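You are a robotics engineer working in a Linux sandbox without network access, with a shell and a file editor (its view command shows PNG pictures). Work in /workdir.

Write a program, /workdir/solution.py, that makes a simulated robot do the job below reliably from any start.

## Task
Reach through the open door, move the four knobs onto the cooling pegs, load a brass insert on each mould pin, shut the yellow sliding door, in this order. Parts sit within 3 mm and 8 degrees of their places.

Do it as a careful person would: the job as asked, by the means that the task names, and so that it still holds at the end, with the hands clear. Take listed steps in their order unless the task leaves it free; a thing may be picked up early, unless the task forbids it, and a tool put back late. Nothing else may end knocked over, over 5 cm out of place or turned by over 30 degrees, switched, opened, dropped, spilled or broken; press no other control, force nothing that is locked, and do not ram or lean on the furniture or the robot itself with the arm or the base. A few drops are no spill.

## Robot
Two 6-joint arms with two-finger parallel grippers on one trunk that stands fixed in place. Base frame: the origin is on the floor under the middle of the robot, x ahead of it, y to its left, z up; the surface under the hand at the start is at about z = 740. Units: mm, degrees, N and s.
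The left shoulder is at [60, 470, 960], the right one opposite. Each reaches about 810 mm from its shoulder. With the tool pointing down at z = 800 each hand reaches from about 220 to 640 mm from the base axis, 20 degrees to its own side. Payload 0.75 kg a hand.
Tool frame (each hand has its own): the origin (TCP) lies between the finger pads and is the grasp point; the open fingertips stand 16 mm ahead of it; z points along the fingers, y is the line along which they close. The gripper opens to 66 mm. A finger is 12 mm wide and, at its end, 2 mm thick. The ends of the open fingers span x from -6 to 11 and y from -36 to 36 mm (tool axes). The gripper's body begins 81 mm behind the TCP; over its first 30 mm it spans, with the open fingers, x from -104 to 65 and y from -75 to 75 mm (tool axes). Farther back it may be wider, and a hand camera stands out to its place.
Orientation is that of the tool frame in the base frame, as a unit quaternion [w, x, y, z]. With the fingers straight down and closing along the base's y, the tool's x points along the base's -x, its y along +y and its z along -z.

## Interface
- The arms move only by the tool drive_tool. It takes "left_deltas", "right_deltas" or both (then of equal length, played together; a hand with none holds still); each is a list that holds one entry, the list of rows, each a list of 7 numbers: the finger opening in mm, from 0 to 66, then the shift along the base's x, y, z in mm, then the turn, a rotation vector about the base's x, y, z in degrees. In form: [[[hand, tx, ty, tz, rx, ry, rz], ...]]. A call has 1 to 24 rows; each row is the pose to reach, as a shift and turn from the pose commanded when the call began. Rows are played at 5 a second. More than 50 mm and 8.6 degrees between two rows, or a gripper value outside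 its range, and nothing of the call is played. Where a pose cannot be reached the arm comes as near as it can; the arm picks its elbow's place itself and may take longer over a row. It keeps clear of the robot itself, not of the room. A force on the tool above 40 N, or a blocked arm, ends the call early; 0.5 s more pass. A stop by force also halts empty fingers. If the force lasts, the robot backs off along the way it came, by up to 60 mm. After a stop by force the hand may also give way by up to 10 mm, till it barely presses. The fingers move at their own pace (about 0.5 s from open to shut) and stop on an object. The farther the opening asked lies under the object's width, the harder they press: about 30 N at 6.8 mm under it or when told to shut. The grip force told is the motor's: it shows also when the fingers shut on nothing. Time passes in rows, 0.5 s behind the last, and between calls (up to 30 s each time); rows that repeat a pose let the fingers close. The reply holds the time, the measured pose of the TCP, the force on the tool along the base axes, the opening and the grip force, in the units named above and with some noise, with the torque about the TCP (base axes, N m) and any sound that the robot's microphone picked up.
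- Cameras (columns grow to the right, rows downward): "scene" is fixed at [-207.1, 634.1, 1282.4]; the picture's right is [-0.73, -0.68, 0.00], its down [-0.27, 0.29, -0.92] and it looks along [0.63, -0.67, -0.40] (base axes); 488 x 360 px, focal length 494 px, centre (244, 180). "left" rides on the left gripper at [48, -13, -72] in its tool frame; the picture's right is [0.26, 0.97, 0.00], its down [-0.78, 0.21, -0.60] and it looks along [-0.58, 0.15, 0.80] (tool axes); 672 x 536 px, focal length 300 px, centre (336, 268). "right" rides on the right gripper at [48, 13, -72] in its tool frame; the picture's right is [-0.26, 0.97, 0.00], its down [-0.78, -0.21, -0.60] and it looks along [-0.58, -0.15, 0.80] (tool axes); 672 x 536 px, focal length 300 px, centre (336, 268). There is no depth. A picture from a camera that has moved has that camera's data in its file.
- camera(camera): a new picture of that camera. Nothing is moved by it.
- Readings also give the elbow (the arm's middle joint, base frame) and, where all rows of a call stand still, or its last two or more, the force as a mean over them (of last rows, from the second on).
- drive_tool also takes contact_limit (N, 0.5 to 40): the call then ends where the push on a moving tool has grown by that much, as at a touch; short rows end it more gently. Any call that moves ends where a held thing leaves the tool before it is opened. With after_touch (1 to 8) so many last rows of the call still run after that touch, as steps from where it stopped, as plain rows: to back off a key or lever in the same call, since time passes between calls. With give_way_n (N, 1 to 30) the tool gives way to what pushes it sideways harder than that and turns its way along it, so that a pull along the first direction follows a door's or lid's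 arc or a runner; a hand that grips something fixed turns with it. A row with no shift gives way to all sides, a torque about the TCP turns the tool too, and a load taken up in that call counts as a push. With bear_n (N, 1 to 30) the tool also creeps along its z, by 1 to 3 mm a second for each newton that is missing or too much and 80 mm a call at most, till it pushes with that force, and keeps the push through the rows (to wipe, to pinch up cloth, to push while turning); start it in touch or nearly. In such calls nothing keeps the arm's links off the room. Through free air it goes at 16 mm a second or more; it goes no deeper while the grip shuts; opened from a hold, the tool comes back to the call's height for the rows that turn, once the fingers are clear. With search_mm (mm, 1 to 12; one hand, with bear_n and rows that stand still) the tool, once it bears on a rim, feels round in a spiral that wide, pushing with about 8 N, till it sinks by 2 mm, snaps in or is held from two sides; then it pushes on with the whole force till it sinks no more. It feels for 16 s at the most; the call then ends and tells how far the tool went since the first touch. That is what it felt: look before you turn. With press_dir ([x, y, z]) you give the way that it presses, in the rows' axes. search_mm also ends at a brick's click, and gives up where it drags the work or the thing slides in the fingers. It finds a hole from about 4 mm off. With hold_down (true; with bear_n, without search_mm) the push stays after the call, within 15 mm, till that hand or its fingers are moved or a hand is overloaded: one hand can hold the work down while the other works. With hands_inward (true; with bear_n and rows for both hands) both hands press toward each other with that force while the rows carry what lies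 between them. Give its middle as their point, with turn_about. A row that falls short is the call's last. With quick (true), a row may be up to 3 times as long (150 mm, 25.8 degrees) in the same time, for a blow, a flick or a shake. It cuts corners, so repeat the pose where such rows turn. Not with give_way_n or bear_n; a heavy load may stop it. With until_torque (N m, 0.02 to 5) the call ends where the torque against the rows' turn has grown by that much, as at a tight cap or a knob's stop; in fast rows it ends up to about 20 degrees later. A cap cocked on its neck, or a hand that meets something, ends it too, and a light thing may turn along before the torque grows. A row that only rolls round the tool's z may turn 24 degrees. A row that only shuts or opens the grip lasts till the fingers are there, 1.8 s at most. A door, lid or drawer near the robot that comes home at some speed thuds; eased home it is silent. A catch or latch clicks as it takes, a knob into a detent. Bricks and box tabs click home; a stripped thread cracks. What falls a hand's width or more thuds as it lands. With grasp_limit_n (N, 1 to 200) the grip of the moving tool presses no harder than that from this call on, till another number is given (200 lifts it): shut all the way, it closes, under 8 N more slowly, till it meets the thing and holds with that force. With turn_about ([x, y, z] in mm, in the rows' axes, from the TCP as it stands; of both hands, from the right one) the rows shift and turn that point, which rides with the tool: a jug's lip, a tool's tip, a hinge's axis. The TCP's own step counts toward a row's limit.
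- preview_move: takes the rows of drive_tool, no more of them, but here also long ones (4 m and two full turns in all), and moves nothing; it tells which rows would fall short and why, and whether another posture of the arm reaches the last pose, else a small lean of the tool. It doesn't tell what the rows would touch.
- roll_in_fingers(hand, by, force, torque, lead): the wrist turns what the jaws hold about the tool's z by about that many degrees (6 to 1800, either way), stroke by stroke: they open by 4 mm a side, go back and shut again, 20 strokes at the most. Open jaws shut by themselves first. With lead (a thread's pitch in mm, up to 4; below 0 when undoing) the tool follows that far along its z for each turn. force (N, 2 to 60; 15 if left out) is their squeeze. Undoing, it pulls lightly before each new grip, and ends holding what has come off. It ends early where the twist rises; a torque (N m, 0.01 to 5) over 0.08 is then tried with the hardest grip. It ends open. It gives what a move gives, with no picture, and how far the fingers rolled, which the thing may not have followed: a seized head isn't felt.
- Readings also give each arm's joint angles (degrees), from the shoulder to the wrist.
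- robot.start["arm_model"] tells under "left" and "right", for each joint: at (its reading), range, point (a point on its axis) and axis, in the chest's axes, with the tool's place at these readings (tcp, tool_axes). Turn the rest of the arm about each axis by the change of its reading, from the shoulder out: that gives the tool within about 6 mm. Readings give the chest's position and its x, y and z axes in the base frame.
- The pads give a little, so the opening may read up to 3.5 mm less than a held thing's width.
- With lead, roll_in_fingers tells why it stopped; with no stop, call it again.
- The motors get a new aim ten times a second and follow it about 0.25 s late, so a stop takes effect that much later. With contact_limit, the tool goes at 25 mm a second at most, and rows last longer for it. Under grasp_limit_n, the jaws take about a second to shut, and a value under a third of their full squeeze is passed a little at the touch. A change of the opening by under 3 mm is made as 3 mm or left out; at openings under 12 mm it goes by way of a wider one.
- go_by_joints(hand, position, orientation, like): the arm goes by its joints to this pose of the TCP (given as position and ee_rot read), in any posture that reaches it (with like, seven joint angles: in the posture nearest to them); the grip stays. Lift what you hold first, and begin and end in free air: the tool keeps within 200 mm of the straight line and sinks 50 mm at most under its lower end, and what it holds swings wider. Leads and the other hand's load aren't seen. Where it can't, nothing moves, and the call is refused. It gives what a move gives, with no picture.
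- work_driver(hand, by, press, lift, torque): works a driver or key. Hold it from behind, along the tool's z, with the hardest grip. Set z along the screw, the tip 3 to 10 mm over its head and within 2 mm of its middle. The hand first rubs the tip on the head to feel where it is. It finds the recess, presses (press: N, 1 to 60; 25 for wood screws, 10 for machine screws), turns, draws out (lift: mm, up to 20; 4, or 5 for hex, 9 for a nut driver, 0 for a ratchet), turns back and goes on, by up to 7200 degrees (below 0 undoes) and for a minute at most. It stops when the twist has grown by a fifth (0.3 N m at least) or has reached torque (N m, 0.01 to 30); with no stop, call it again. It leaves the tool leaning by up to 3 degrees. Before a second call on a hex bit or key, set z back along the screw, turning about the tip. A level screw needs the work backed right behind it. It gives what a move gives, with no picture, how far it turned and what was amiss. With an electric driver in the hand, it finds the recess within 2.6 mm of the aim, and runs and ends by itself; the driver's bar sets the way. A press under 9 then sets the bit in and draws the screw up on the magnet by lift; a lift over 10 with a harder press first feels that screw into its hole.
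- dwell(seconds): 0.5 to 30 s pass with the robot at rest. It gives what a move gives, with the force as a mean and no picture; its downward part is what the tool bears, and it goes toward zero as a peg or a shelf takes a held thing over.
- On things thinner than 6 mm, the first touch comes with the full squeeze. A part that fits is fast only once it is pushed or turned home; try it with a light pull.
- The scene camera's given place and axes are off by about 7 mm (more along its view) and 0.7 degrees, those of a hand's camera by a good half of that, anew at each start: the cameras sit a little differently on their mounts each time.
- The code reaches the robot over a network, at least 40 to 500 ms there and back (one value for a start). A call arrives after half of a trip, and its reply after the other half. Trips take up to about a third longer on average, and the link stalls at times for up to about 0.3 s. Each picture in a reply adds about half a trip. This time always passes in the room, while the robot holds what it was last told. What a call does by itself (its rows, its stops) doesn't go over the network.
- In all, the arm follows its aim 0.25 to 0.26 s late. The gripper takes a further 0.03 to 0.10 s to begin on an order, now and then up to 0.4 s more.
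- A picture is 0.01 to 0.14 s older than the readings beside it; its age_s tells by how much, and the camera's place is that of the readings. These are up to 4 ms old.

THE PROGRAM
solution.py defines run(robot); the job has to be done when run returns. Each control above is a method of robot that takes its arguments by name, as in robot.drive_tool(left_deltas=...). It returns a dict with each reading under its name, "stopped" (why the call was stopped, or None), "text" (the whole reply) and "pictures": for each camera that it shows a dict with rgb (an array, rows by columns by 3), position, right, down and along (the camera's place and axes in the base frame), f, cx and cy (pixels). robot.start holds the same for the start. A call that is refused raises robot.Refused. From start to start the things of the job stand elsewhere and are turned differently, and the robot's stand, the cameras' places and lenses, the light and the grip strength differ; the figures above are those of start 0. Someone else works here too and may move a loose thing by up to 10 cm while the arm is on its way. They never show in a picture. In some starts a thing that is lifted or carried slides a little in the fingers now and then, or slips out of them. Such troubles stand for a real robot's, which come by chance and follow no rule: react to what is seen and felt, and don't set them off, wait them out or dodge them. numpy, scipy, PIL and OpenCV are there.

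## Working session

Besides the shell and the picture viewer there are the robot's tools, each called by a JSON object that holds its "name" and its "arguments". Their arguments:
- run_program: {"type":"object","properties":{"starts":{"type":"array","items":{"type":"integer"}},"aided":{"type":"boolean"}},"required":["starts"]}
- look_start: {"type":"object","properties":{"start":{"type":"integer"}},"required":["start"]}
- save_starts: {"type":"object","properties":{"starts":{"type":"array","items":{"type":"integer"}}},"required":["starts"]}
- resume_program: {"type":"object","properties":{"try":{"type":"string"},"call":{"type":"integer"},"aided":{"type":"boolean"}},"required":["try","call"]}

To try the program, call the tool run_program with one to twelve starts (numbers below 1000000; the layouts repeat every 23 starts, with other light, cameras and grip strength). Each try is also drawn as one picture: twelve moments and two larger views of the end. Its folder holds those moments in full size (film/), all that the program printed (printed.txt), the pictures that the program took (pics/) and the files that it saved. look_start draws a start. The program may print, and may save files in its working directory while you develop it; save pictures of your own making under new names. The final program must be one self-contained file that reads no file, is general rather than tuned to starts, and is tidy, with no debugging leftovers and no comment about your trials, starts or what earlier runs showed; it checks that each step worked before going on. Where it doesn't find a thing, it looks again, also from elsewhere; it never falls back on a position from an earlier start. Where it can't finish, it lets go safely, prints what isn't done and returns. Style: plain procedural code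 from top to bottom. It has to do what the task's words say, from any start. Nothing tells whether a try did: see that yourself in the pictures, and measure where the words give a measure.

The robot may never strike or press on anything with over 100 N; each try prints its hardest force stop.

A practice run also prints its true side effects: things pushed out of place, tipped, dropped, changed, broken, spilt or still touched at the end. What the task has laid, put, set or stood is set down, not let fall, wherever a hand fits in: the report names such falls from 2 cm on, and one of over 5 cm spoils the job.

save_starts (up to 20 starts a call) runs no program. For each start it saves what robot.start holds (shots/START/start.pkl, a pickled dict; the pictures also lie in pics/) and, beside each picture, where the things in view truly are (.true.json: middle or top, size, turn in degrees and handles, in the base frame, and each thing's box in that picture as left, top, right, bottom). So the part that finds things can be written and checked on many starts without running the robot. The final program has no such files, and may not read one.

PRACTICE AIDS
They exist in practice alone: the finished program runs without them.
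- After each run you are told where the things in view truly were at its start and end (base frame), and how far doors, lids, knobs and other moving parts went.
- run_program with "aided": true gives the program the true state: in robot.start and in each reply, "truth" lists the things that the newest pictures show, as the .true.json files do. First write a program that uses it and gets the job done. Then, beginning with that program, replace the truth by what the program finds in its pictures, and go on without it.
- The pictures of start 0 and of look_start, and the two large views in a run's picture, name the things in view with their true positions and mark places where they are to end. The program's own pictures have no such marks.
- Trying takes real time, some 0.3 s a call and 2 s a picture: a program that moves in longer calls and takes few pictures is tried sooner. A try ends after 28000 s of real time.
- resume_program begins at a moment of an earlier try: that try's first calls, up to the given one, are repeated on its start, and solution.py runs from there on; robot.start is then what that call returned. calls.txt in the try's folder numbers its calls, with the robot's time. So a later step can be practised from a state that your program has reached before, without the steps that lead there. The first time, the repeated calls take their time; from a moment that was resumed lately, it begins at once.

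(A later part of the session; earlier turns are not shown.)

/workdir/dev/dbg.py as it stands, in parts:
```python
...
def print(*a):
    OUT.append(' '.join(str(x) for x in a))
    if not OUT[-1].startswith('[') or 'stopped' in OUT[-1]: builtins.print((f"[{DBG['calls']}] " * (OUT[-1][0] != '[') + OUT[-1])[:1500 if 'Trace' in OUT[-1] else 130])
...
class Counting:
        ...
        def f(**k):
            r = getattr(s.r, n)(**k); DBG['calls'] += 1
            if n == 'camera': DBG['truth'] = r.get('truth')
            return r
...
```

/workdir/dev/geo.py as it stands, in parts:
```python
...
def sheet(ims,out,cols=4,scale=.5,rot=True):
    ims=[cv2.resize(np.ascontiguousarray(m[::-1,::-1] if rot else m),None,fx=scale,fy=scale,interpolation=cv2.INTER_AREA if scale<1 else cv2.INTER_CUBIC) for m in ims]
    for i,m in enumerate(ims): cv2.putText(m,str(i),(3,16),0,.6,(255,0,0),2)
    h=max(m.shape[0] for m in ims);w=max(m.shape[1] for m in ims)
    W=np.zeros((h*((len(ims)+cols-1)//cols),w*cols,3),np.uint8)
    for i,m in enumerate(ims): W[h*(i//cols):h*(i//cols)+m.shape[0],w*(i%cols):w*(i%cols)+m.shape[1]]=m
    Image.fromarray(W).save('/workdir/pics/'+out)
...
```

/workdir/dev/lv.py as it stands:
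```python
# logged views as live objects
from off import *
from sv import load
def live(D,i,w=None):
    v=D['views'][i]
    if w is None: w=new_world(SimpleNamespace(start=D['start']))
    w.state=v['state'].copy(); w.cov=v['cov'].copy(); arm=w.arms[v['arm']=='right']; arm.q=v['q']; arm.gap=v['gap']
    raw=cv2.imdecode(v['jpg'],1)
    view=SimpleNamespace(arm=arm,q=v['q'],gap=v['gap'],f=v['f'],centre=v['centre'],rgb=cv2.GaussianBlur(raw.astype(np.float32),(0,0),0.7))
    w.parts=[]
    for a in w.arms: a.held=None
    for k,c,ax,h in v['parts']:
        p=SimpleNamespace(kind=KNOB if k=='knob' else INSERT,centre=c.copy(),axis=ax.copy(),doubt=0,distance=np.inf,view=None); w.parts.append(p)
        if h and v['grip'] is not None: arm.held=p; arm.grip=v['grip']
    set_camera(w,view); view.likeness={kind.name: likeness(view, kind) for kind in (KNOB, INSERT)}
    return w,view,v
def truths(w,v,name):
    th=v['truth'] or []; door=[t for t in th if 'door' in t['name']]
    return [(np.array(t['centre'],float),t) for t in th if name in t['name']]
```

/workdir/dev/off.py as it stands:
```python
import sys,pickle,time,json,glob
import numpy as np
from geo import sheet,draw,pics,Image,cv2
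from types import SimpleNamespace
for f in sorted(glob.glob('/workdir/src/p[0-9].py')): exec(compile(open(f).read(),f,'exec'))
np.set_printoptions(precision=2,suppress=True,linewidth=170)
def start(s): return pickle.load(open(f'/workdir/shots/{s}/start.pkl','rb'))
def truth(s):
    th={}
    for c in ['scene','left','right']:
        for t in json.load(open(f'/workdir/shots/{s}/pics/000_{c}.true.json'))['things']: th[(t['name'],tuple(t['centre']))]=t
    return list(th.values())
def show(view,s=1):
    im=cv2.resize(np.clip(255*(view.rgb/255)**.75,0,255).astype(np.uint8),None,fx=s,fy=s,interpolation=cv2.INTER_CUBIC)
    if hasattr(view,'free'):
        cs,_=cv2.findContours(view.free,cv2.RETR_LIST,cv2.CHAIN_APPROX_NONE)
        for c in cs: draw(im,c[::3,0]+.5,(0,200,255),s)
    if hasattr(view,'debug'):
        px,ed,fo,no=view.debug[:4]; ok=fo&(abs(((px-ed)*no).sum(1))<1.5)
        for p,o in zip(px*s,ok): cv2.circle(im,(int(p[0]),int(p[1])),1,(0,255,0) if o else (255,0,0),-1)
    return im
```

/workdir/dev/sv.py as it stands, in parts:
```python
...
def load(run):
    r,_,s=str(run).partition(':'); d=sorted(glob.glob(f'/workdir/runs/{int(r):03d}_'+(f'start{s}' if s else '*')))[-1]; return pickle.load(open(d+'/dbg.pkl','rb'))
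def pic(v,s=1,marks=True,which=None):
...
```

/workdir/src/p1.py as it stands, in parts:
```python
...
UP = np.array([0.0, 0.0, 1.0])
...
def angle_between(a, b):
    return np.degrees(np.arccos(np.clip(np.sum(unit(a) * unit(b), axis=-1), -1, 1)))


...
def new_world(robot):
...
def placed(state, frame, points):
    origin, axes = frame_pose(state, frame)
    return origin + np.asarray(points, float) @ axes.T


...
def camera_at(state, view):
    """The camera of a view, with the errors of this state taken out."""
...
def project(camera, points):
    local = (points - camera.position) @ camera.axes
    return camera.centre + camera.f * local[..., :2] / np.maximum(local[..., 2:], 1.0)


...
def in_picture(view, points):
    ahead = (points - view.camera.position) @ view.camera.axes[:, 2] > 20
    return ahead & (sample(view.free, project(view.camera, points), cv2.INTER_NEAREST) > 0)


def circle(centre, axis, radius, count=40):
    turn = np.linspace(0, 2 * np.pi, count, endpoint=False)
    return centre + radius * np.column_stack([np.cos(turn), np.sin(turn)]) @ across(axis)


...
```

View /workdir/pics/sv.png

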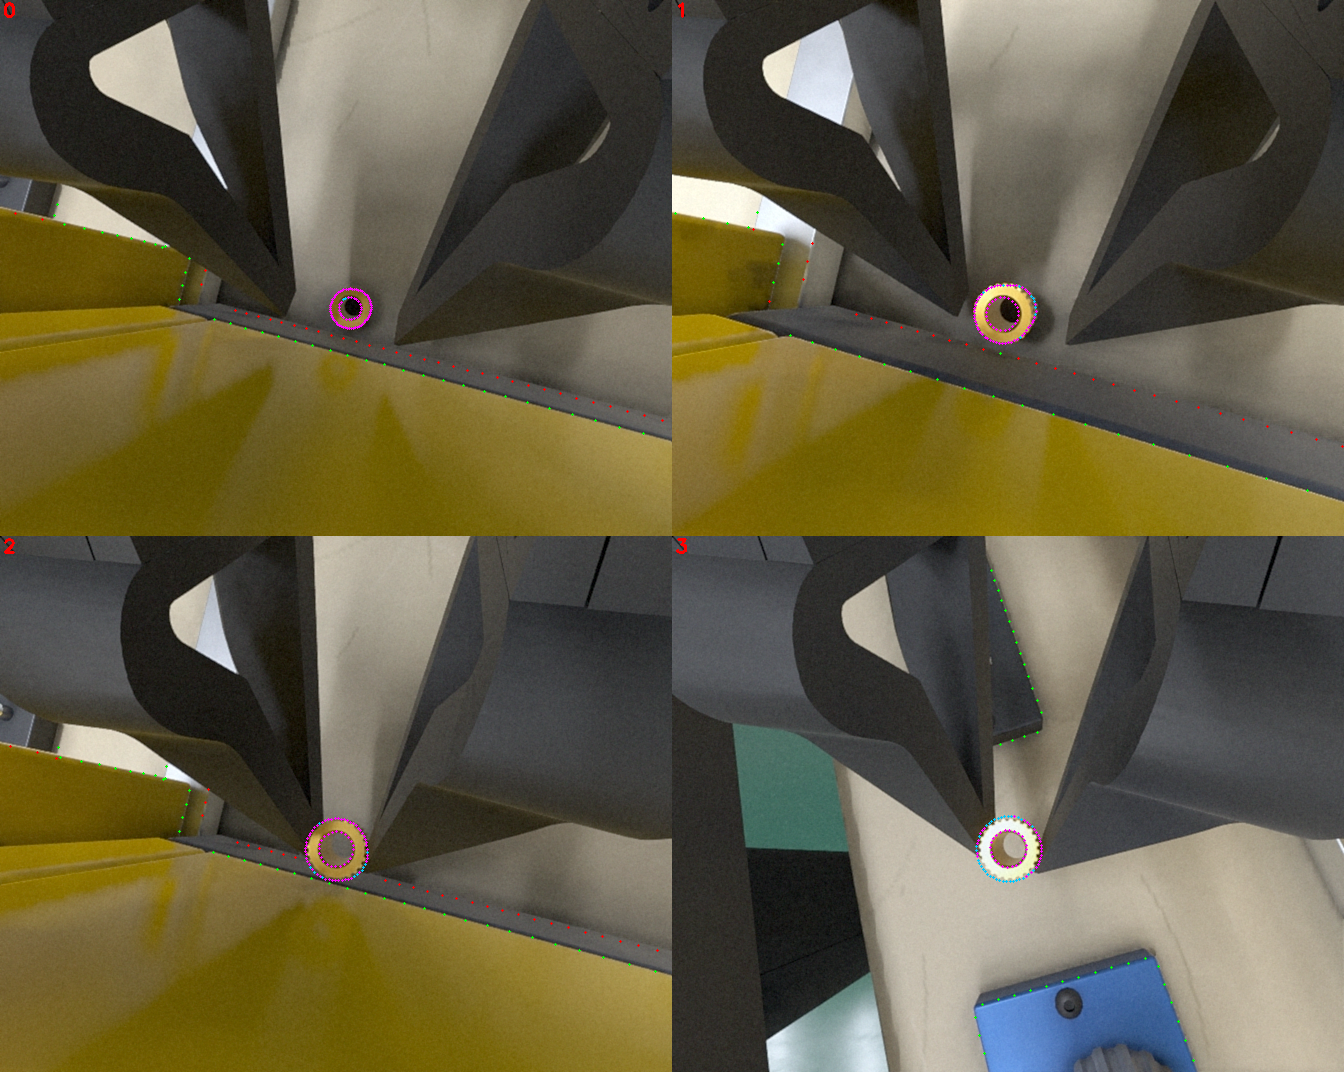

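```bash
cd /workdir/dev; cat > t51.py <<'E'
from lv import *
rows=[]
for d in sorted(glob.glob('/workdir/runs/0[12]*/dbg.pkl')):
    if int(d.split('/')[-2][:3])<15: continue
    D=pickle.load(open(d,'rb'))
    for i,v in enumerate(D['views']):
        fs=[f for f in v['fits'] if f[0]=='check' and f[1]=='insert' and f[4][2]>.99 and f[5]>.6 and f[6]>.8]
        if not fs: continue
        w=new_world(SimpleNamespace(start=D['start'])); arm=w.arms[v['arm']=='right']
        cam=camera_at(v['state'],SimpleNamespace(arm=arm,q=v['q'],f=v['f'],centre=v['centre']))
        for _,k,g,c,a,sc,sh,(px,ed,fo,no) in fs:
            dist=np.linalg.norm(c-cam.position)
            if dist>170 or len(px)<70: continue
            r=((ed-px)*no).sum(1)
            rows.append((angle_between(cam.position-c,UP),dist,np.median(r[:60][fo[:60]]),np.median(r[60:][fo[60:]]),v['f']/(dist-9),sc,int(d.split('start')[1].split('/')[0])))
R=np.array(rows); R=R[np.isfinite(R).all(1)]
for lo,hi in ((0,10),(10,20),(20,30),(30,45),(45,60),(60,90)):
  for dl,dh in ((0,110),(110,170)):
    m=(R[:,0]>=lo)&(R[:,0]<hi)&(R[:,1]>=dl)&(R[:,1]<dh)
    if m.any(): print(lo,hi,dl,m.sum(),'outer px %.2f+-%.2f mm %.2f  bore px %.2f+-%.2f mm %.2f score %.2f'%(R[m,2].mean(),R[m,2].std(),(R[m,2]/R[m,4]).mean(),R[m,3].mean(),R[m,3].std(),(R[m,3]/R[m,4]).mean(),R[m,5].mean()))
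print(R[R[:,0]<12])
E
python3 t51.py
```

```text
0 10 0 3 outer px -0.49+-0.24 mm -0.14  bore px 1.70+-0.12 mm 0.49 score 1.00
0 10 110 9 outer px -0.43+-0.19 mm -0.17  bore px -0.07+-0.52 mm -0.02 score 1.27
10 20 0 3 outer px -0.30+-0.23 mm -0.09  bore px 1.10+-1.08 mm 0.31 score 1.09
10 20 110 5 outer px -0.27+-0.08 mm -0.11  bore px 0.01+-0.30 mm 0.00 score 1.19
20 30 110 20 outer px -0.20+-0.08 mm -0.08  bore px 0.16+-0.30 mm 0.06 score 1.32
30 45 0 23 outer px -0.24+-0.21 mm -0.07  bore px 0.19+-0.58 mm 0.05 score 1.34
30 45 110 77 outer px -0.24+-0.15 mm -0.10  bore px -0.01+-0.38 mm -0.01 score 1.32
45 60 0 27 outer px -0.37+-0.22 mm -0.11  bore px -0.25+-0.40 mm -0.08 score 1.34
45 60 110 52 outer px -0.17+-0.22 mm -0.07  bore px -0.33+-0.38 mm -0.13 score 1.29
60 90 0 6 outer px -0.01+-0.19 mm -0.01  bore px -0.39+-0.58 mm -0.12 score 1.23
60 90 110 13 outer px 0.09+-0.36 mm 0.04  bore px -0.46+-0.39 mm -0.20 score 1.15
[[  8.8 125.1  -0.4  -0.5   2.6   1.3  14. ]
 [ 10.8  88.4   0.   -0.1   3.8   1.2  14. ]
 [  7.2 116.3  -0.5  -0.3   2.8   1.3  14. ]
 [ 11.6 122.9  -0.3   0.4   2.6   1.1   2. ]
 [  7.4 139.   -0.5   0.8   2.3   1.1  20. ]
 [  7.9 102.2  -0.3   1.6   3.2   1.   20. ]
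 [  4.  140.8  -0.4  -0.1   2.3   1.3  20. ]
 [  6.5 128.4  -0.5  -0.1   2.5   1.3  22. ]
 [  8.9  92.2  -0.3   1.8   3.6   1.1  22. ]
 [  5.5 125.9  -0.3  -0.5   2.6   1.4  22. ]
 [  6.  126.1  -0.8  -0.2   2.6   1.1  17. ]
 [  6.7  91.2  -0.8   1.7   3.7   0.8  17. ]
 [  5.1 119.4  -0.3  -0.6   2.7   1.4  17. ]
 [  6.2 128.9  -0.1   0.9   2.5   1.2  17. ]
 [ 10.9  90.4  -0.5   2.5   3.7   0.7  17. ]]
```

```bash
cd /workdir/dev; cat > t52.py <<'E'
from lv import *
import sv
D=load(sys.argv[1]); ims=[]
for m in (False,True):
  for i in sys.argv[2:]:
    v=D['views'][int(i)]; f=[f for f in v['fits'] if f[0] in('held','check')][0]; c=(f[7][0].mean(0)*4).astype(int)
    ims.append(sv.pic(v,4,marks=m)[c[1]-200:c[1]+200,c[0]-200:c[0]+200]); print(i,v['f'],f[0],f[3],[t['centre'] for t in v['truth'] if 'insert' in t['name']])
sheet(ims,'sv.png',cols=len(sys.argv)-2,scale=1)
E
python3 t52.py 22:17 73 74 75 76
```

```text
73 300.1 check [473.4 215.8 749. ] [[517.0, 33.0, 844.0], [472.0, 213.0, 749.0], [433.0, 33.0, 844.0], [433.0, -54.0, 844.0]]
74 300.1 held [475.9 215.  792.1] [[517.0, 33.0, 844.0], [473.0, 213.0, 785.0], [433.0, 33.0, 844.0], [433.0, -54.0, 844.0]]
75 300.1 held [270.4   5.  789.2] [[517.0, 33.0, 844.0], [269.0, 3.0, 782.0], [433.0, 33.0, 844.0], [433.0, -54.0, 844.0]]
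76 300.1 held [275.6   1.4 792. ] [[517.0, 33.0, 844.0], [274.0, 0.0, 784.0], [433.0, 33.0, 844.0], [433.0, -54.0, 844.0]]
73 300.1 check [473.4 215.8 749. ] [[517.0, 33.0, 844.0], [472.0, 213.0, 749.0], [433.0, 33.0, 844.0], [433.0, -54.0, 844.0]]
74 300.1 held [475.9 215.  792.1] [[517.0, 33.0, 844.0], [473.0, 213.0, 785.0], [433.0, 33.0, 844.0], [433.0, -54.0, 844.0]]
75 300.1 held [270.4   5.  789.2] [[517.0, 33.0, 844.0], [269.0, 3.0, 782.0], [433.0, 33.0, 844.0], [433.0, -54.0, 844.0]]
76 300.1 held [275.6   1.4 792. ] [[517.0, 33.0, 844.0], [274.0, 0.0, 784.0], [433.0, 33.0, 844.0], [433.0, -54.0, 844.0]]
```

View /workdir/pics/sv.png

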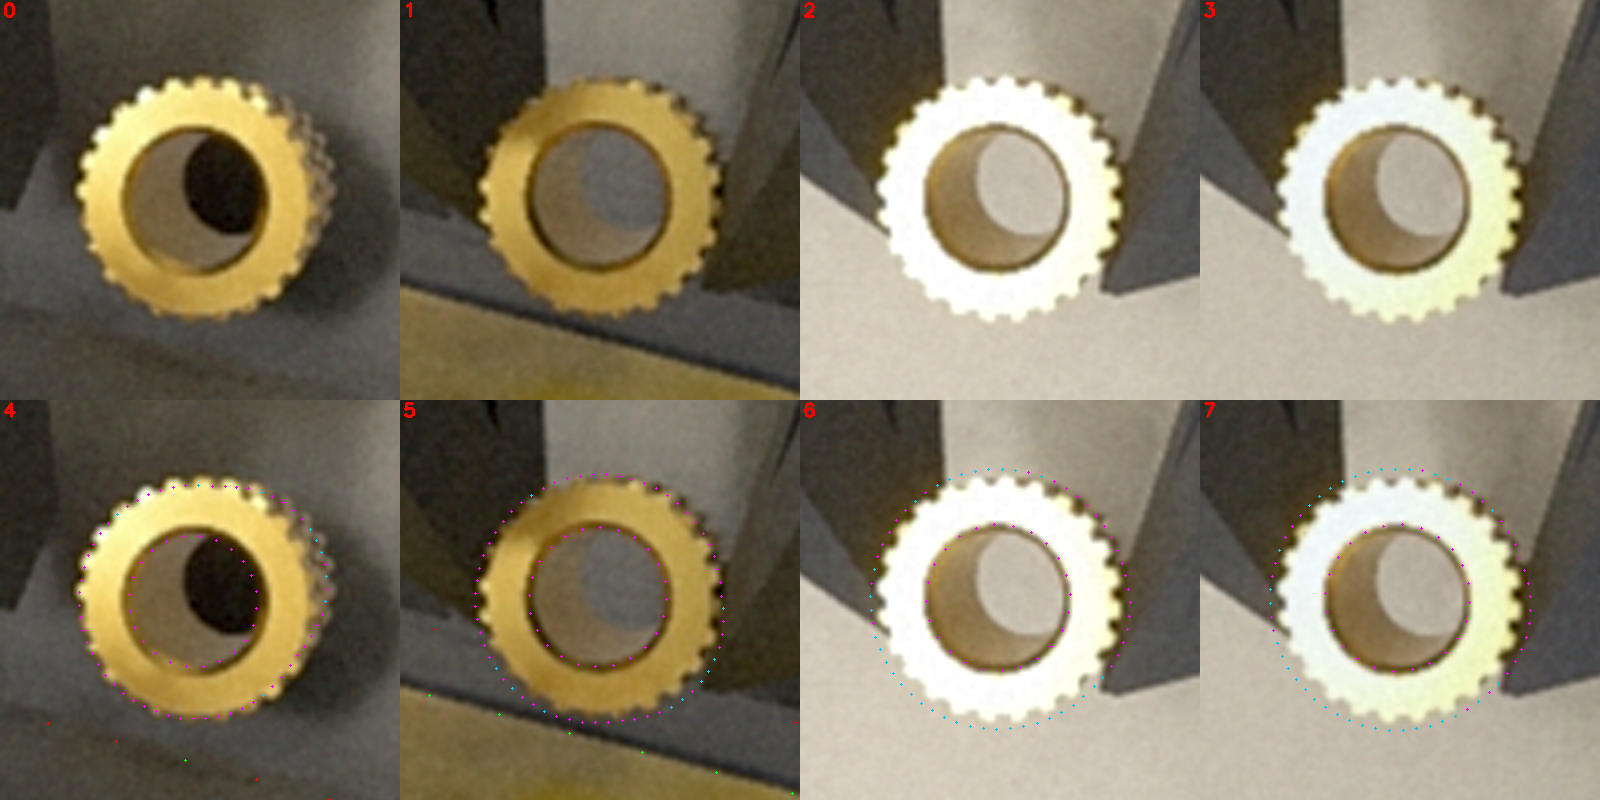

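```bash
cd /workdir/dev; grep -n "^\[2[56][0-9]\]\|Setback" ../runs/022_start28/log.txt | cut -c1-180 | tail -22; grep -n "^\[[0-9]\]\|^\[[0-4][0-9]\]" ../runs/022_start7/log.txt | cut -c1-150
```

```text
186:[251] view 56 right 83/118 48/88 0/0 0/0 0/0 K4 I4
187:[255] view 57 right 211/285 239/251 0/0 0/0 49/52 K4 I4
188:[255] job 21.8 right insert [ 234.1 -104.1  747.8] [-0.  1. -0.] ('mould', (42.2, 43.6, 835.0)) [-0.3  0.7 -0.6]
189:[257] view 58 right 74/82 0/0 0/0 102/124 38/40 K4 I4
190:[261] view 59 right 158/179 11/11 28/28 139/152 113/113 K4 I3
191:Setback: the insert is not where it was.
192:[264] view 60 right 21/49 2/2 11/11 57/65 52/52 K4 I3
193:[266] view 61 right 181/200 218/223 26/26 46/52 0/0 K4 I3
194:[268] view 62 right 49/70 0/0 0/0 103/110 90/90 K4 I3
205:Setback: not all inserts were found.
1:[6] view 0 left 139/176 107/141 12/12 98/128 94/99 K0 I3
2:[6] view 1 right 177/190 104/148 181/181 14/23 6/6 K1 I3
3:[6] view 2 left 52/105 96/116 0/0 115/116 142/144 K1 I3
4:[6] view 3 right 123/132 101/144 181/181 0/0 0/0 K2 I3
5:[10] view 4 right 201/279 150/197 0/0 0/0 18/33 K4 I3
6:[15] view 5 left 69/82 0/1 0/0 37/37 78/79 K4 I3
7:[18] view 6 left 91/106 32/39 172/184 74/74 18/18 K4 I3
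8:[20] view 7 left 187/192 108/119 62/63 0/0 0/0 K4 I3
9:[24] view 8 right 88/93 8/10 115/115 0/0 0/0 K4 I3
10:[27] view 9 left 39/49 0/0 0/0 0/0 50/50 K4 I3
11:[30] view 10 right 0/0 0/0 24/24 0/0 0/0 K4 I3
12:[34] view 11 right 108/154 63/64 0/0 4/5 15/31 K4 I3
13:[37] view 12 right 55/97 10/10 60/64 0/0 0/0 K4 I3
14:[39] view 13 right 115/145 16/19 0/0 0/0 0/0 K4 I3
15:[41] view 14 right 58/102 0/0 0/0 97/108 92/93 K4 I3
16:[43] view 15 right 167/256 65/90 129/132 97/116 123/123 K4 I3
18:[44] job 1.6 right knob [ 436.4 -105.4  849. ] [0. 0. 1.] ('cooling', (-193.0, -225.0, 752.0)) [ 0.2  0.1 -1. ]
19:[46] view 16 right 136/163 104/119 0/0 0/0 0/0 K4 I3
20:[46] grip 58.0 [-0. -0. -3.]
```

```bash
cd /workdir/dev; python3 sv.py 22:28 57 58 59 60 | cut -c1-200;  grep -n "^\[[23][0-9][0-9]\]\|Setback" ../runs/022_start28/log.txt | grep "job\|Setb\|door\|put (" | cut -c1-180 | tail -32; grep -n "job" ../runs/022_start28/log.txt | head -8| cut -c1-180
```

```text
57 call 255 right gap 65.9 state [-0.9 -0.  -0.1  2.2  0.7  4.2 -6.9 -2.8  4.4  0.1  0.4  0.3] [ 523.2 -109.4   -0.    -0.4    0.7    0.    -0.5   -0.    -0.1   -0.4    0.2   -0.2    0.    -3.3   -0.1
     check insert [ 481.  -153.4  844.8] -> [ 480.1 -152.2  844. ] [-0.0, -0.0, 1.0] 1.40 1.00
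     check insert [479.5 -65.4 843.9] -> [480.5 -64.8 844. ] [-0.0, -0.0, 1.0] 1.40 1.00
     check insert [ 564.1 -153.6  843.9] -> [ 564.  -152.1  844. ] [-0.0, -0.0, 1.0] 1.30 1.00
     find insert [ 614.2 -138.4  793.5] -> [ 610.4 -138.5  793.5] [0.0, -0.0, 1.0] 0.46 0.27
     find insert [ 620.2 -135.4  793.5] -> [ 615.8 -139.2  792.3] [0.35, 0.94, -0.0] 0.59 0.37
     find insert [ 575.2 -147.4  844. ] -> [ 565.8 -151.5  842.8] [0.96, 0.29, -0.0] 0.80 0.85
     find insert [488.2 -54.3 844. ] -> [481.9 -62.4 842.8] [0.47, 0.88, -0.0] 0.66 0.75
      T fluted knob [332.0, -265.0, 766.0] 0 -171.0
      T brass insert [483.0, -66.0, 844.0] 0 105.0
      T fluted knob [332.0, -195.0, 766.0] 0 -80.0
      T brass insert [567.0, -154.0, 844.0] 0 100.0
      T fluted knob [332.0, -405.0, 766.0] 0 -172.0
      T brass insert [483.0, -154.0, 844.0] 0 -123.0
      T fluted knob [332.0, -335.0, 766.0] 0 179.0
      T yellow sliding door [444.0, 273.0, 1003.0] None None
      T leaflet [577.0, -575.0, 873.0] 0 -89.0
58 call 257 right gap 33.9 state [-0.9 -0.1 -0.2  2.3  1.   4.2 -6.9 -2.8  4.5  0.1  0.4  0.3] [ 523.2 -109.3   -0.    -0.3    0.8    0.    -0.5    0.1   -0.1   -0.2    0.4   -0.2    0.1   -1.8   -0.1
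     check insert [ 234.1 -104.1  747.8] -> [ 228.5 -109.8  749. ] [0.0, 0.0, 1.0] -0.00 1.00
      T fluted knob [332.0, -265.0, 766.0] 0 -171.0
      T brass insert [483.0, -66.0, 844.0] 0 105.0
      T fluted knob [332.0, -195.0, 766.0] 0 -80.0
      T brass insert [567.0, -154.0, 844.0] 0 100.0
      T fluted knob [332.0, -405.0, 766.0] 0 -172.0
      T brass insert [483.0, -154.0, 844.0] 0 -123.0
      T fluted knob [332.0, -335.0, 766.0] 0 179.0
      T yellow sliding door [444.0, 273.0, 1003.0] None None
59 call 261 right gap 65.9 state [-1.  -0.4 -0.   2.3  0.9  4.1 -6.8 -2.9  4.5  0.   0.3  0.2] [ 523.2 -109.3   -0.    -0.4    0.4    0.    -0.9    0.6   -0.1   -0.6    0.5   -0.2    0.2   -0.1   -0.1
     check insert [ 234.1 -104.   747.8] -> [ 229.4 -110.   749. ] [0.0, -0.0, 1.0] 0.00 1.00
     check knob [ 329.1 -193.3  766. ] -> [ 330.  -193.4  766.1] [-0.0, 0.0, 1.0] 1.47 1.00
     find insert [ 212.1 -129.1  749. ] -> [ 211.2 -134.8  747.8] [0.01, 1.0, -0.0] 0.60 0.52
     find insert [212.2 -42.1 749. ] -> [212.3 -44.2 749. ] [-0.0, 0.0, 1.0] 0.53 1.00
     find insert [ 209.1 -120.1  749. ] -> [ 211.3 -126.1  747.8] [0.03, 1.0, -0.0] 0.57 0.78
     find insert [ 212.2 -114.1  749. ] -> [ 211.4 -116.8  747.8] [-0.01, 1.0, -0.0] 0.49 1.00
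     find insert [212.2 -96.1 749. ] -> [211.8 -95.2 747.8] [0.05, 1.0, 0.0] 0.49 1.00
     find insert [ 212.2 -105.1  749. ] -> [ 211.4 -110.   747.8] [0.01, 1.0, -0.0] 0.48 1.00
     find insert [206.2 -45.1 749. ] -> [212.2 -44.2 749. ] [-0.0, 0.0, 1.0] 0.53 1.00
      T fluted knob [332.0, -265.0, 766.0] 0 -171.0
      T brass insert [483.0, -66.0, 844.0] 0 105.0
      T fluted knob [332.0, -195.0, 766.0] 0 -80.0
      T brass insert [567.0, -154.0, 844.0] 0 100.0
      T fluted knob [332.0, -405.0, 766.0] 0 -172.0
      T brass insert [483.0, -154.0, 844.0] 0 -123.0
      T fluted knob [332.0, -335.0, 766.0] 0 179.0
      T yellow sliding door [444.0, 273.0, 1003.0] None None
60 call 264 right gap 65.9 state [-1.1 -0.4 -0.   2.2  0.9  4.1 -6.8 -2.9  4.5  0.   0.3  0.2] [ 523.2 -109.3   -0.    -0.3    0.5    0.    -1.1    0.5   -0.1   -0.8    0.6   -0.1    0.2    0.1   -0.1
      T fluted knob [332.0, -265.0, 766.0] 0 -171.0
      T brass insert [483.0, -66.0, 844.0] 0 105.0
      T fluted knob [332.0, -195.0, 766.0] 0 -80.0
      T brass insert [567.0, -154.0, 844.0] 0 100.0
      T fluted knob [332.0, -405.0, 766.0] 0 -172.0
      T brass insert [483.0, -154.0, 844.0] 0 -123.0
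      T fluted knob [332.0, -335.0, 766.0] 0 179.0
      T yellow sliding door [444.0, 273.0, 1003.0] None None
161:[215] job 16.6 right insert [360.6 -11.  747.8] [1. 0. 0.] ('mould', (-42.2, -43.6, 835.0)) [-0.2 -0.  -1. ]
169:[232] put ('mould', (-42.2, -43.6, 835.0)) 0.0 [ 1.  -0.2 -0.2]
188:[255] job 21.8 right insert [ 234.1 -104.1  747.8] [-0.  1. -0.] ('mould', (42.2, 43.6, 835.0)) [-0.3  0.7 -0.6]
191:Setback: the insert is not where it was.
205:Setback: not all inserts were found.
206:[304] door right [ 0.9  0.2 -0.3] 364.3 394.3
214:[328] door seen {'machine': (180, 245), 'mould': (0, 0), 'cooling': (20, 22), 'rack': (0, 0), 'door': (87, 87)} 24.6
216:[332] job 32.2 left insert [465.5 114.2 749. ] [-0.  0.  1.] ('machine', (-170, 10.0, 740.0)) [-0.4 -0.6 -0.7]
224:[362] put ('machine', (-170, 10.0, 740.0)) 0.0 [ 0.6 -0.4 -0.7]
238:[379] door right [ 0.9  0.3 -0.3] 363.9 26.1
6:[10] job 0.5 right knob [ 483.8 -152.6  849. ] [ 0. -0.  1.] ('cooling', (-193.0, -85.0, 752.0)) [ 0.1  0.1 -1. ]
31:[40] job 1.8 right knob [481.2 -65.8 849. ] [0. 0. 1.] ('cooling', (-193.0, -155.0, 752.0)) [ 0.2  0.2 -1. ]
56:[72] job 2.2 right knob [ 566.4 -152.8  849.1] [-0. -0.  1.] ('cooling', (-193.0, -225.0, 752.0)) [ 0.3  0.2 -0.9]
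80:[105] job 4.1 right knob [546.1 -83.7 849.1] [-0.  0.  1.] ('cooling', (-193.0, -295.0, 752.0)) [ 0.3  0.3 -0.9]
108:[146] job 1.4 right insert [322.8 -70.3 749. ] [-0. -0.  1.] ('mould', (42.2, -43.6, 835.0)) [ 0.   0.3 -1. ]
134:[178] job 4.9 left insert [309.6 210.9 749. ] [-0. -0.  1.] ('mould', (-42.2, 43.6, 835.0)) [ 0.1  0.6 -0.8]
161:[215] job 16.6 right insert [360.6 -11.  747.8] [1. 0. 0.] ('mould', (-42.2, -43.6, 835.0)) [-0.2 -0.  -1. ]
188:[255] job 21.8 right insert [ 234.1 -104.1  747.8] [-0.  1. -0.] ('mould', (42.2, 43.6, 835.0)) [-0.3  0.7 -0.6]
```

View /workdir/pics/sv.png

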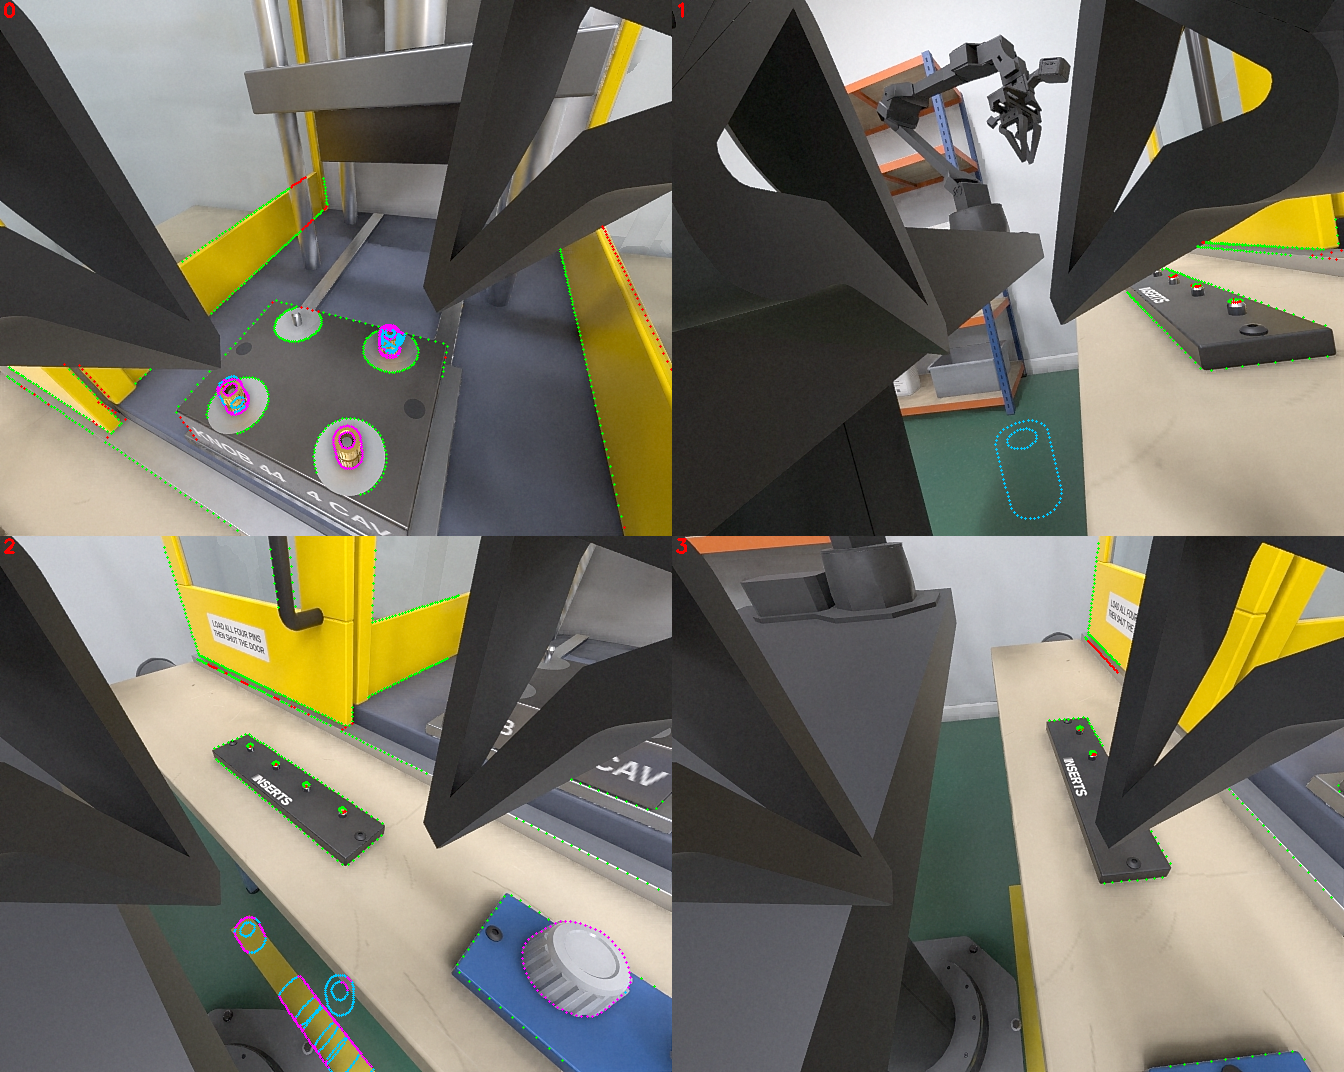

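```bash
cd /workdir/dev; cat > t53.py <<'E'
from lv import *
ims=[]
for r,i in (('22:28',59),('22:17',15),('22:7',14),('22:21',14),('20:10',15),('22:17',10)):
    D=load(r); w,view,v=live(D,i); im=show(view); 
    for x,c in ((-300,(255,0,0)),(-280,(0,255,0)),(-260,(0,0,255))):
        P=placed(w.state,'machine',[(x,y,740) for y in range(-600,600,10)]); P=P[in_picture(view,P)]
        for p in project(view.camera,P): cv2.circle(im,(int(p[0]),int(p[1])),2,c,-1)
    print(r,w.state[24:27]); ims.append(im)
sheet(ims,'sv.png',cols=3,scale=.8)
E
python3 t53.py
```

```text
22:28 [ 523.2 -109.3   -0. ]
22:17 [475.   -7.9   0.1]
22:7 [477.4 -62.4  -0.2]
22:21 [471.8  -7.4   0.2]
20:10 [477.  -60.1   0.5]
22:17 [476.3  -7.3   0.3]
```

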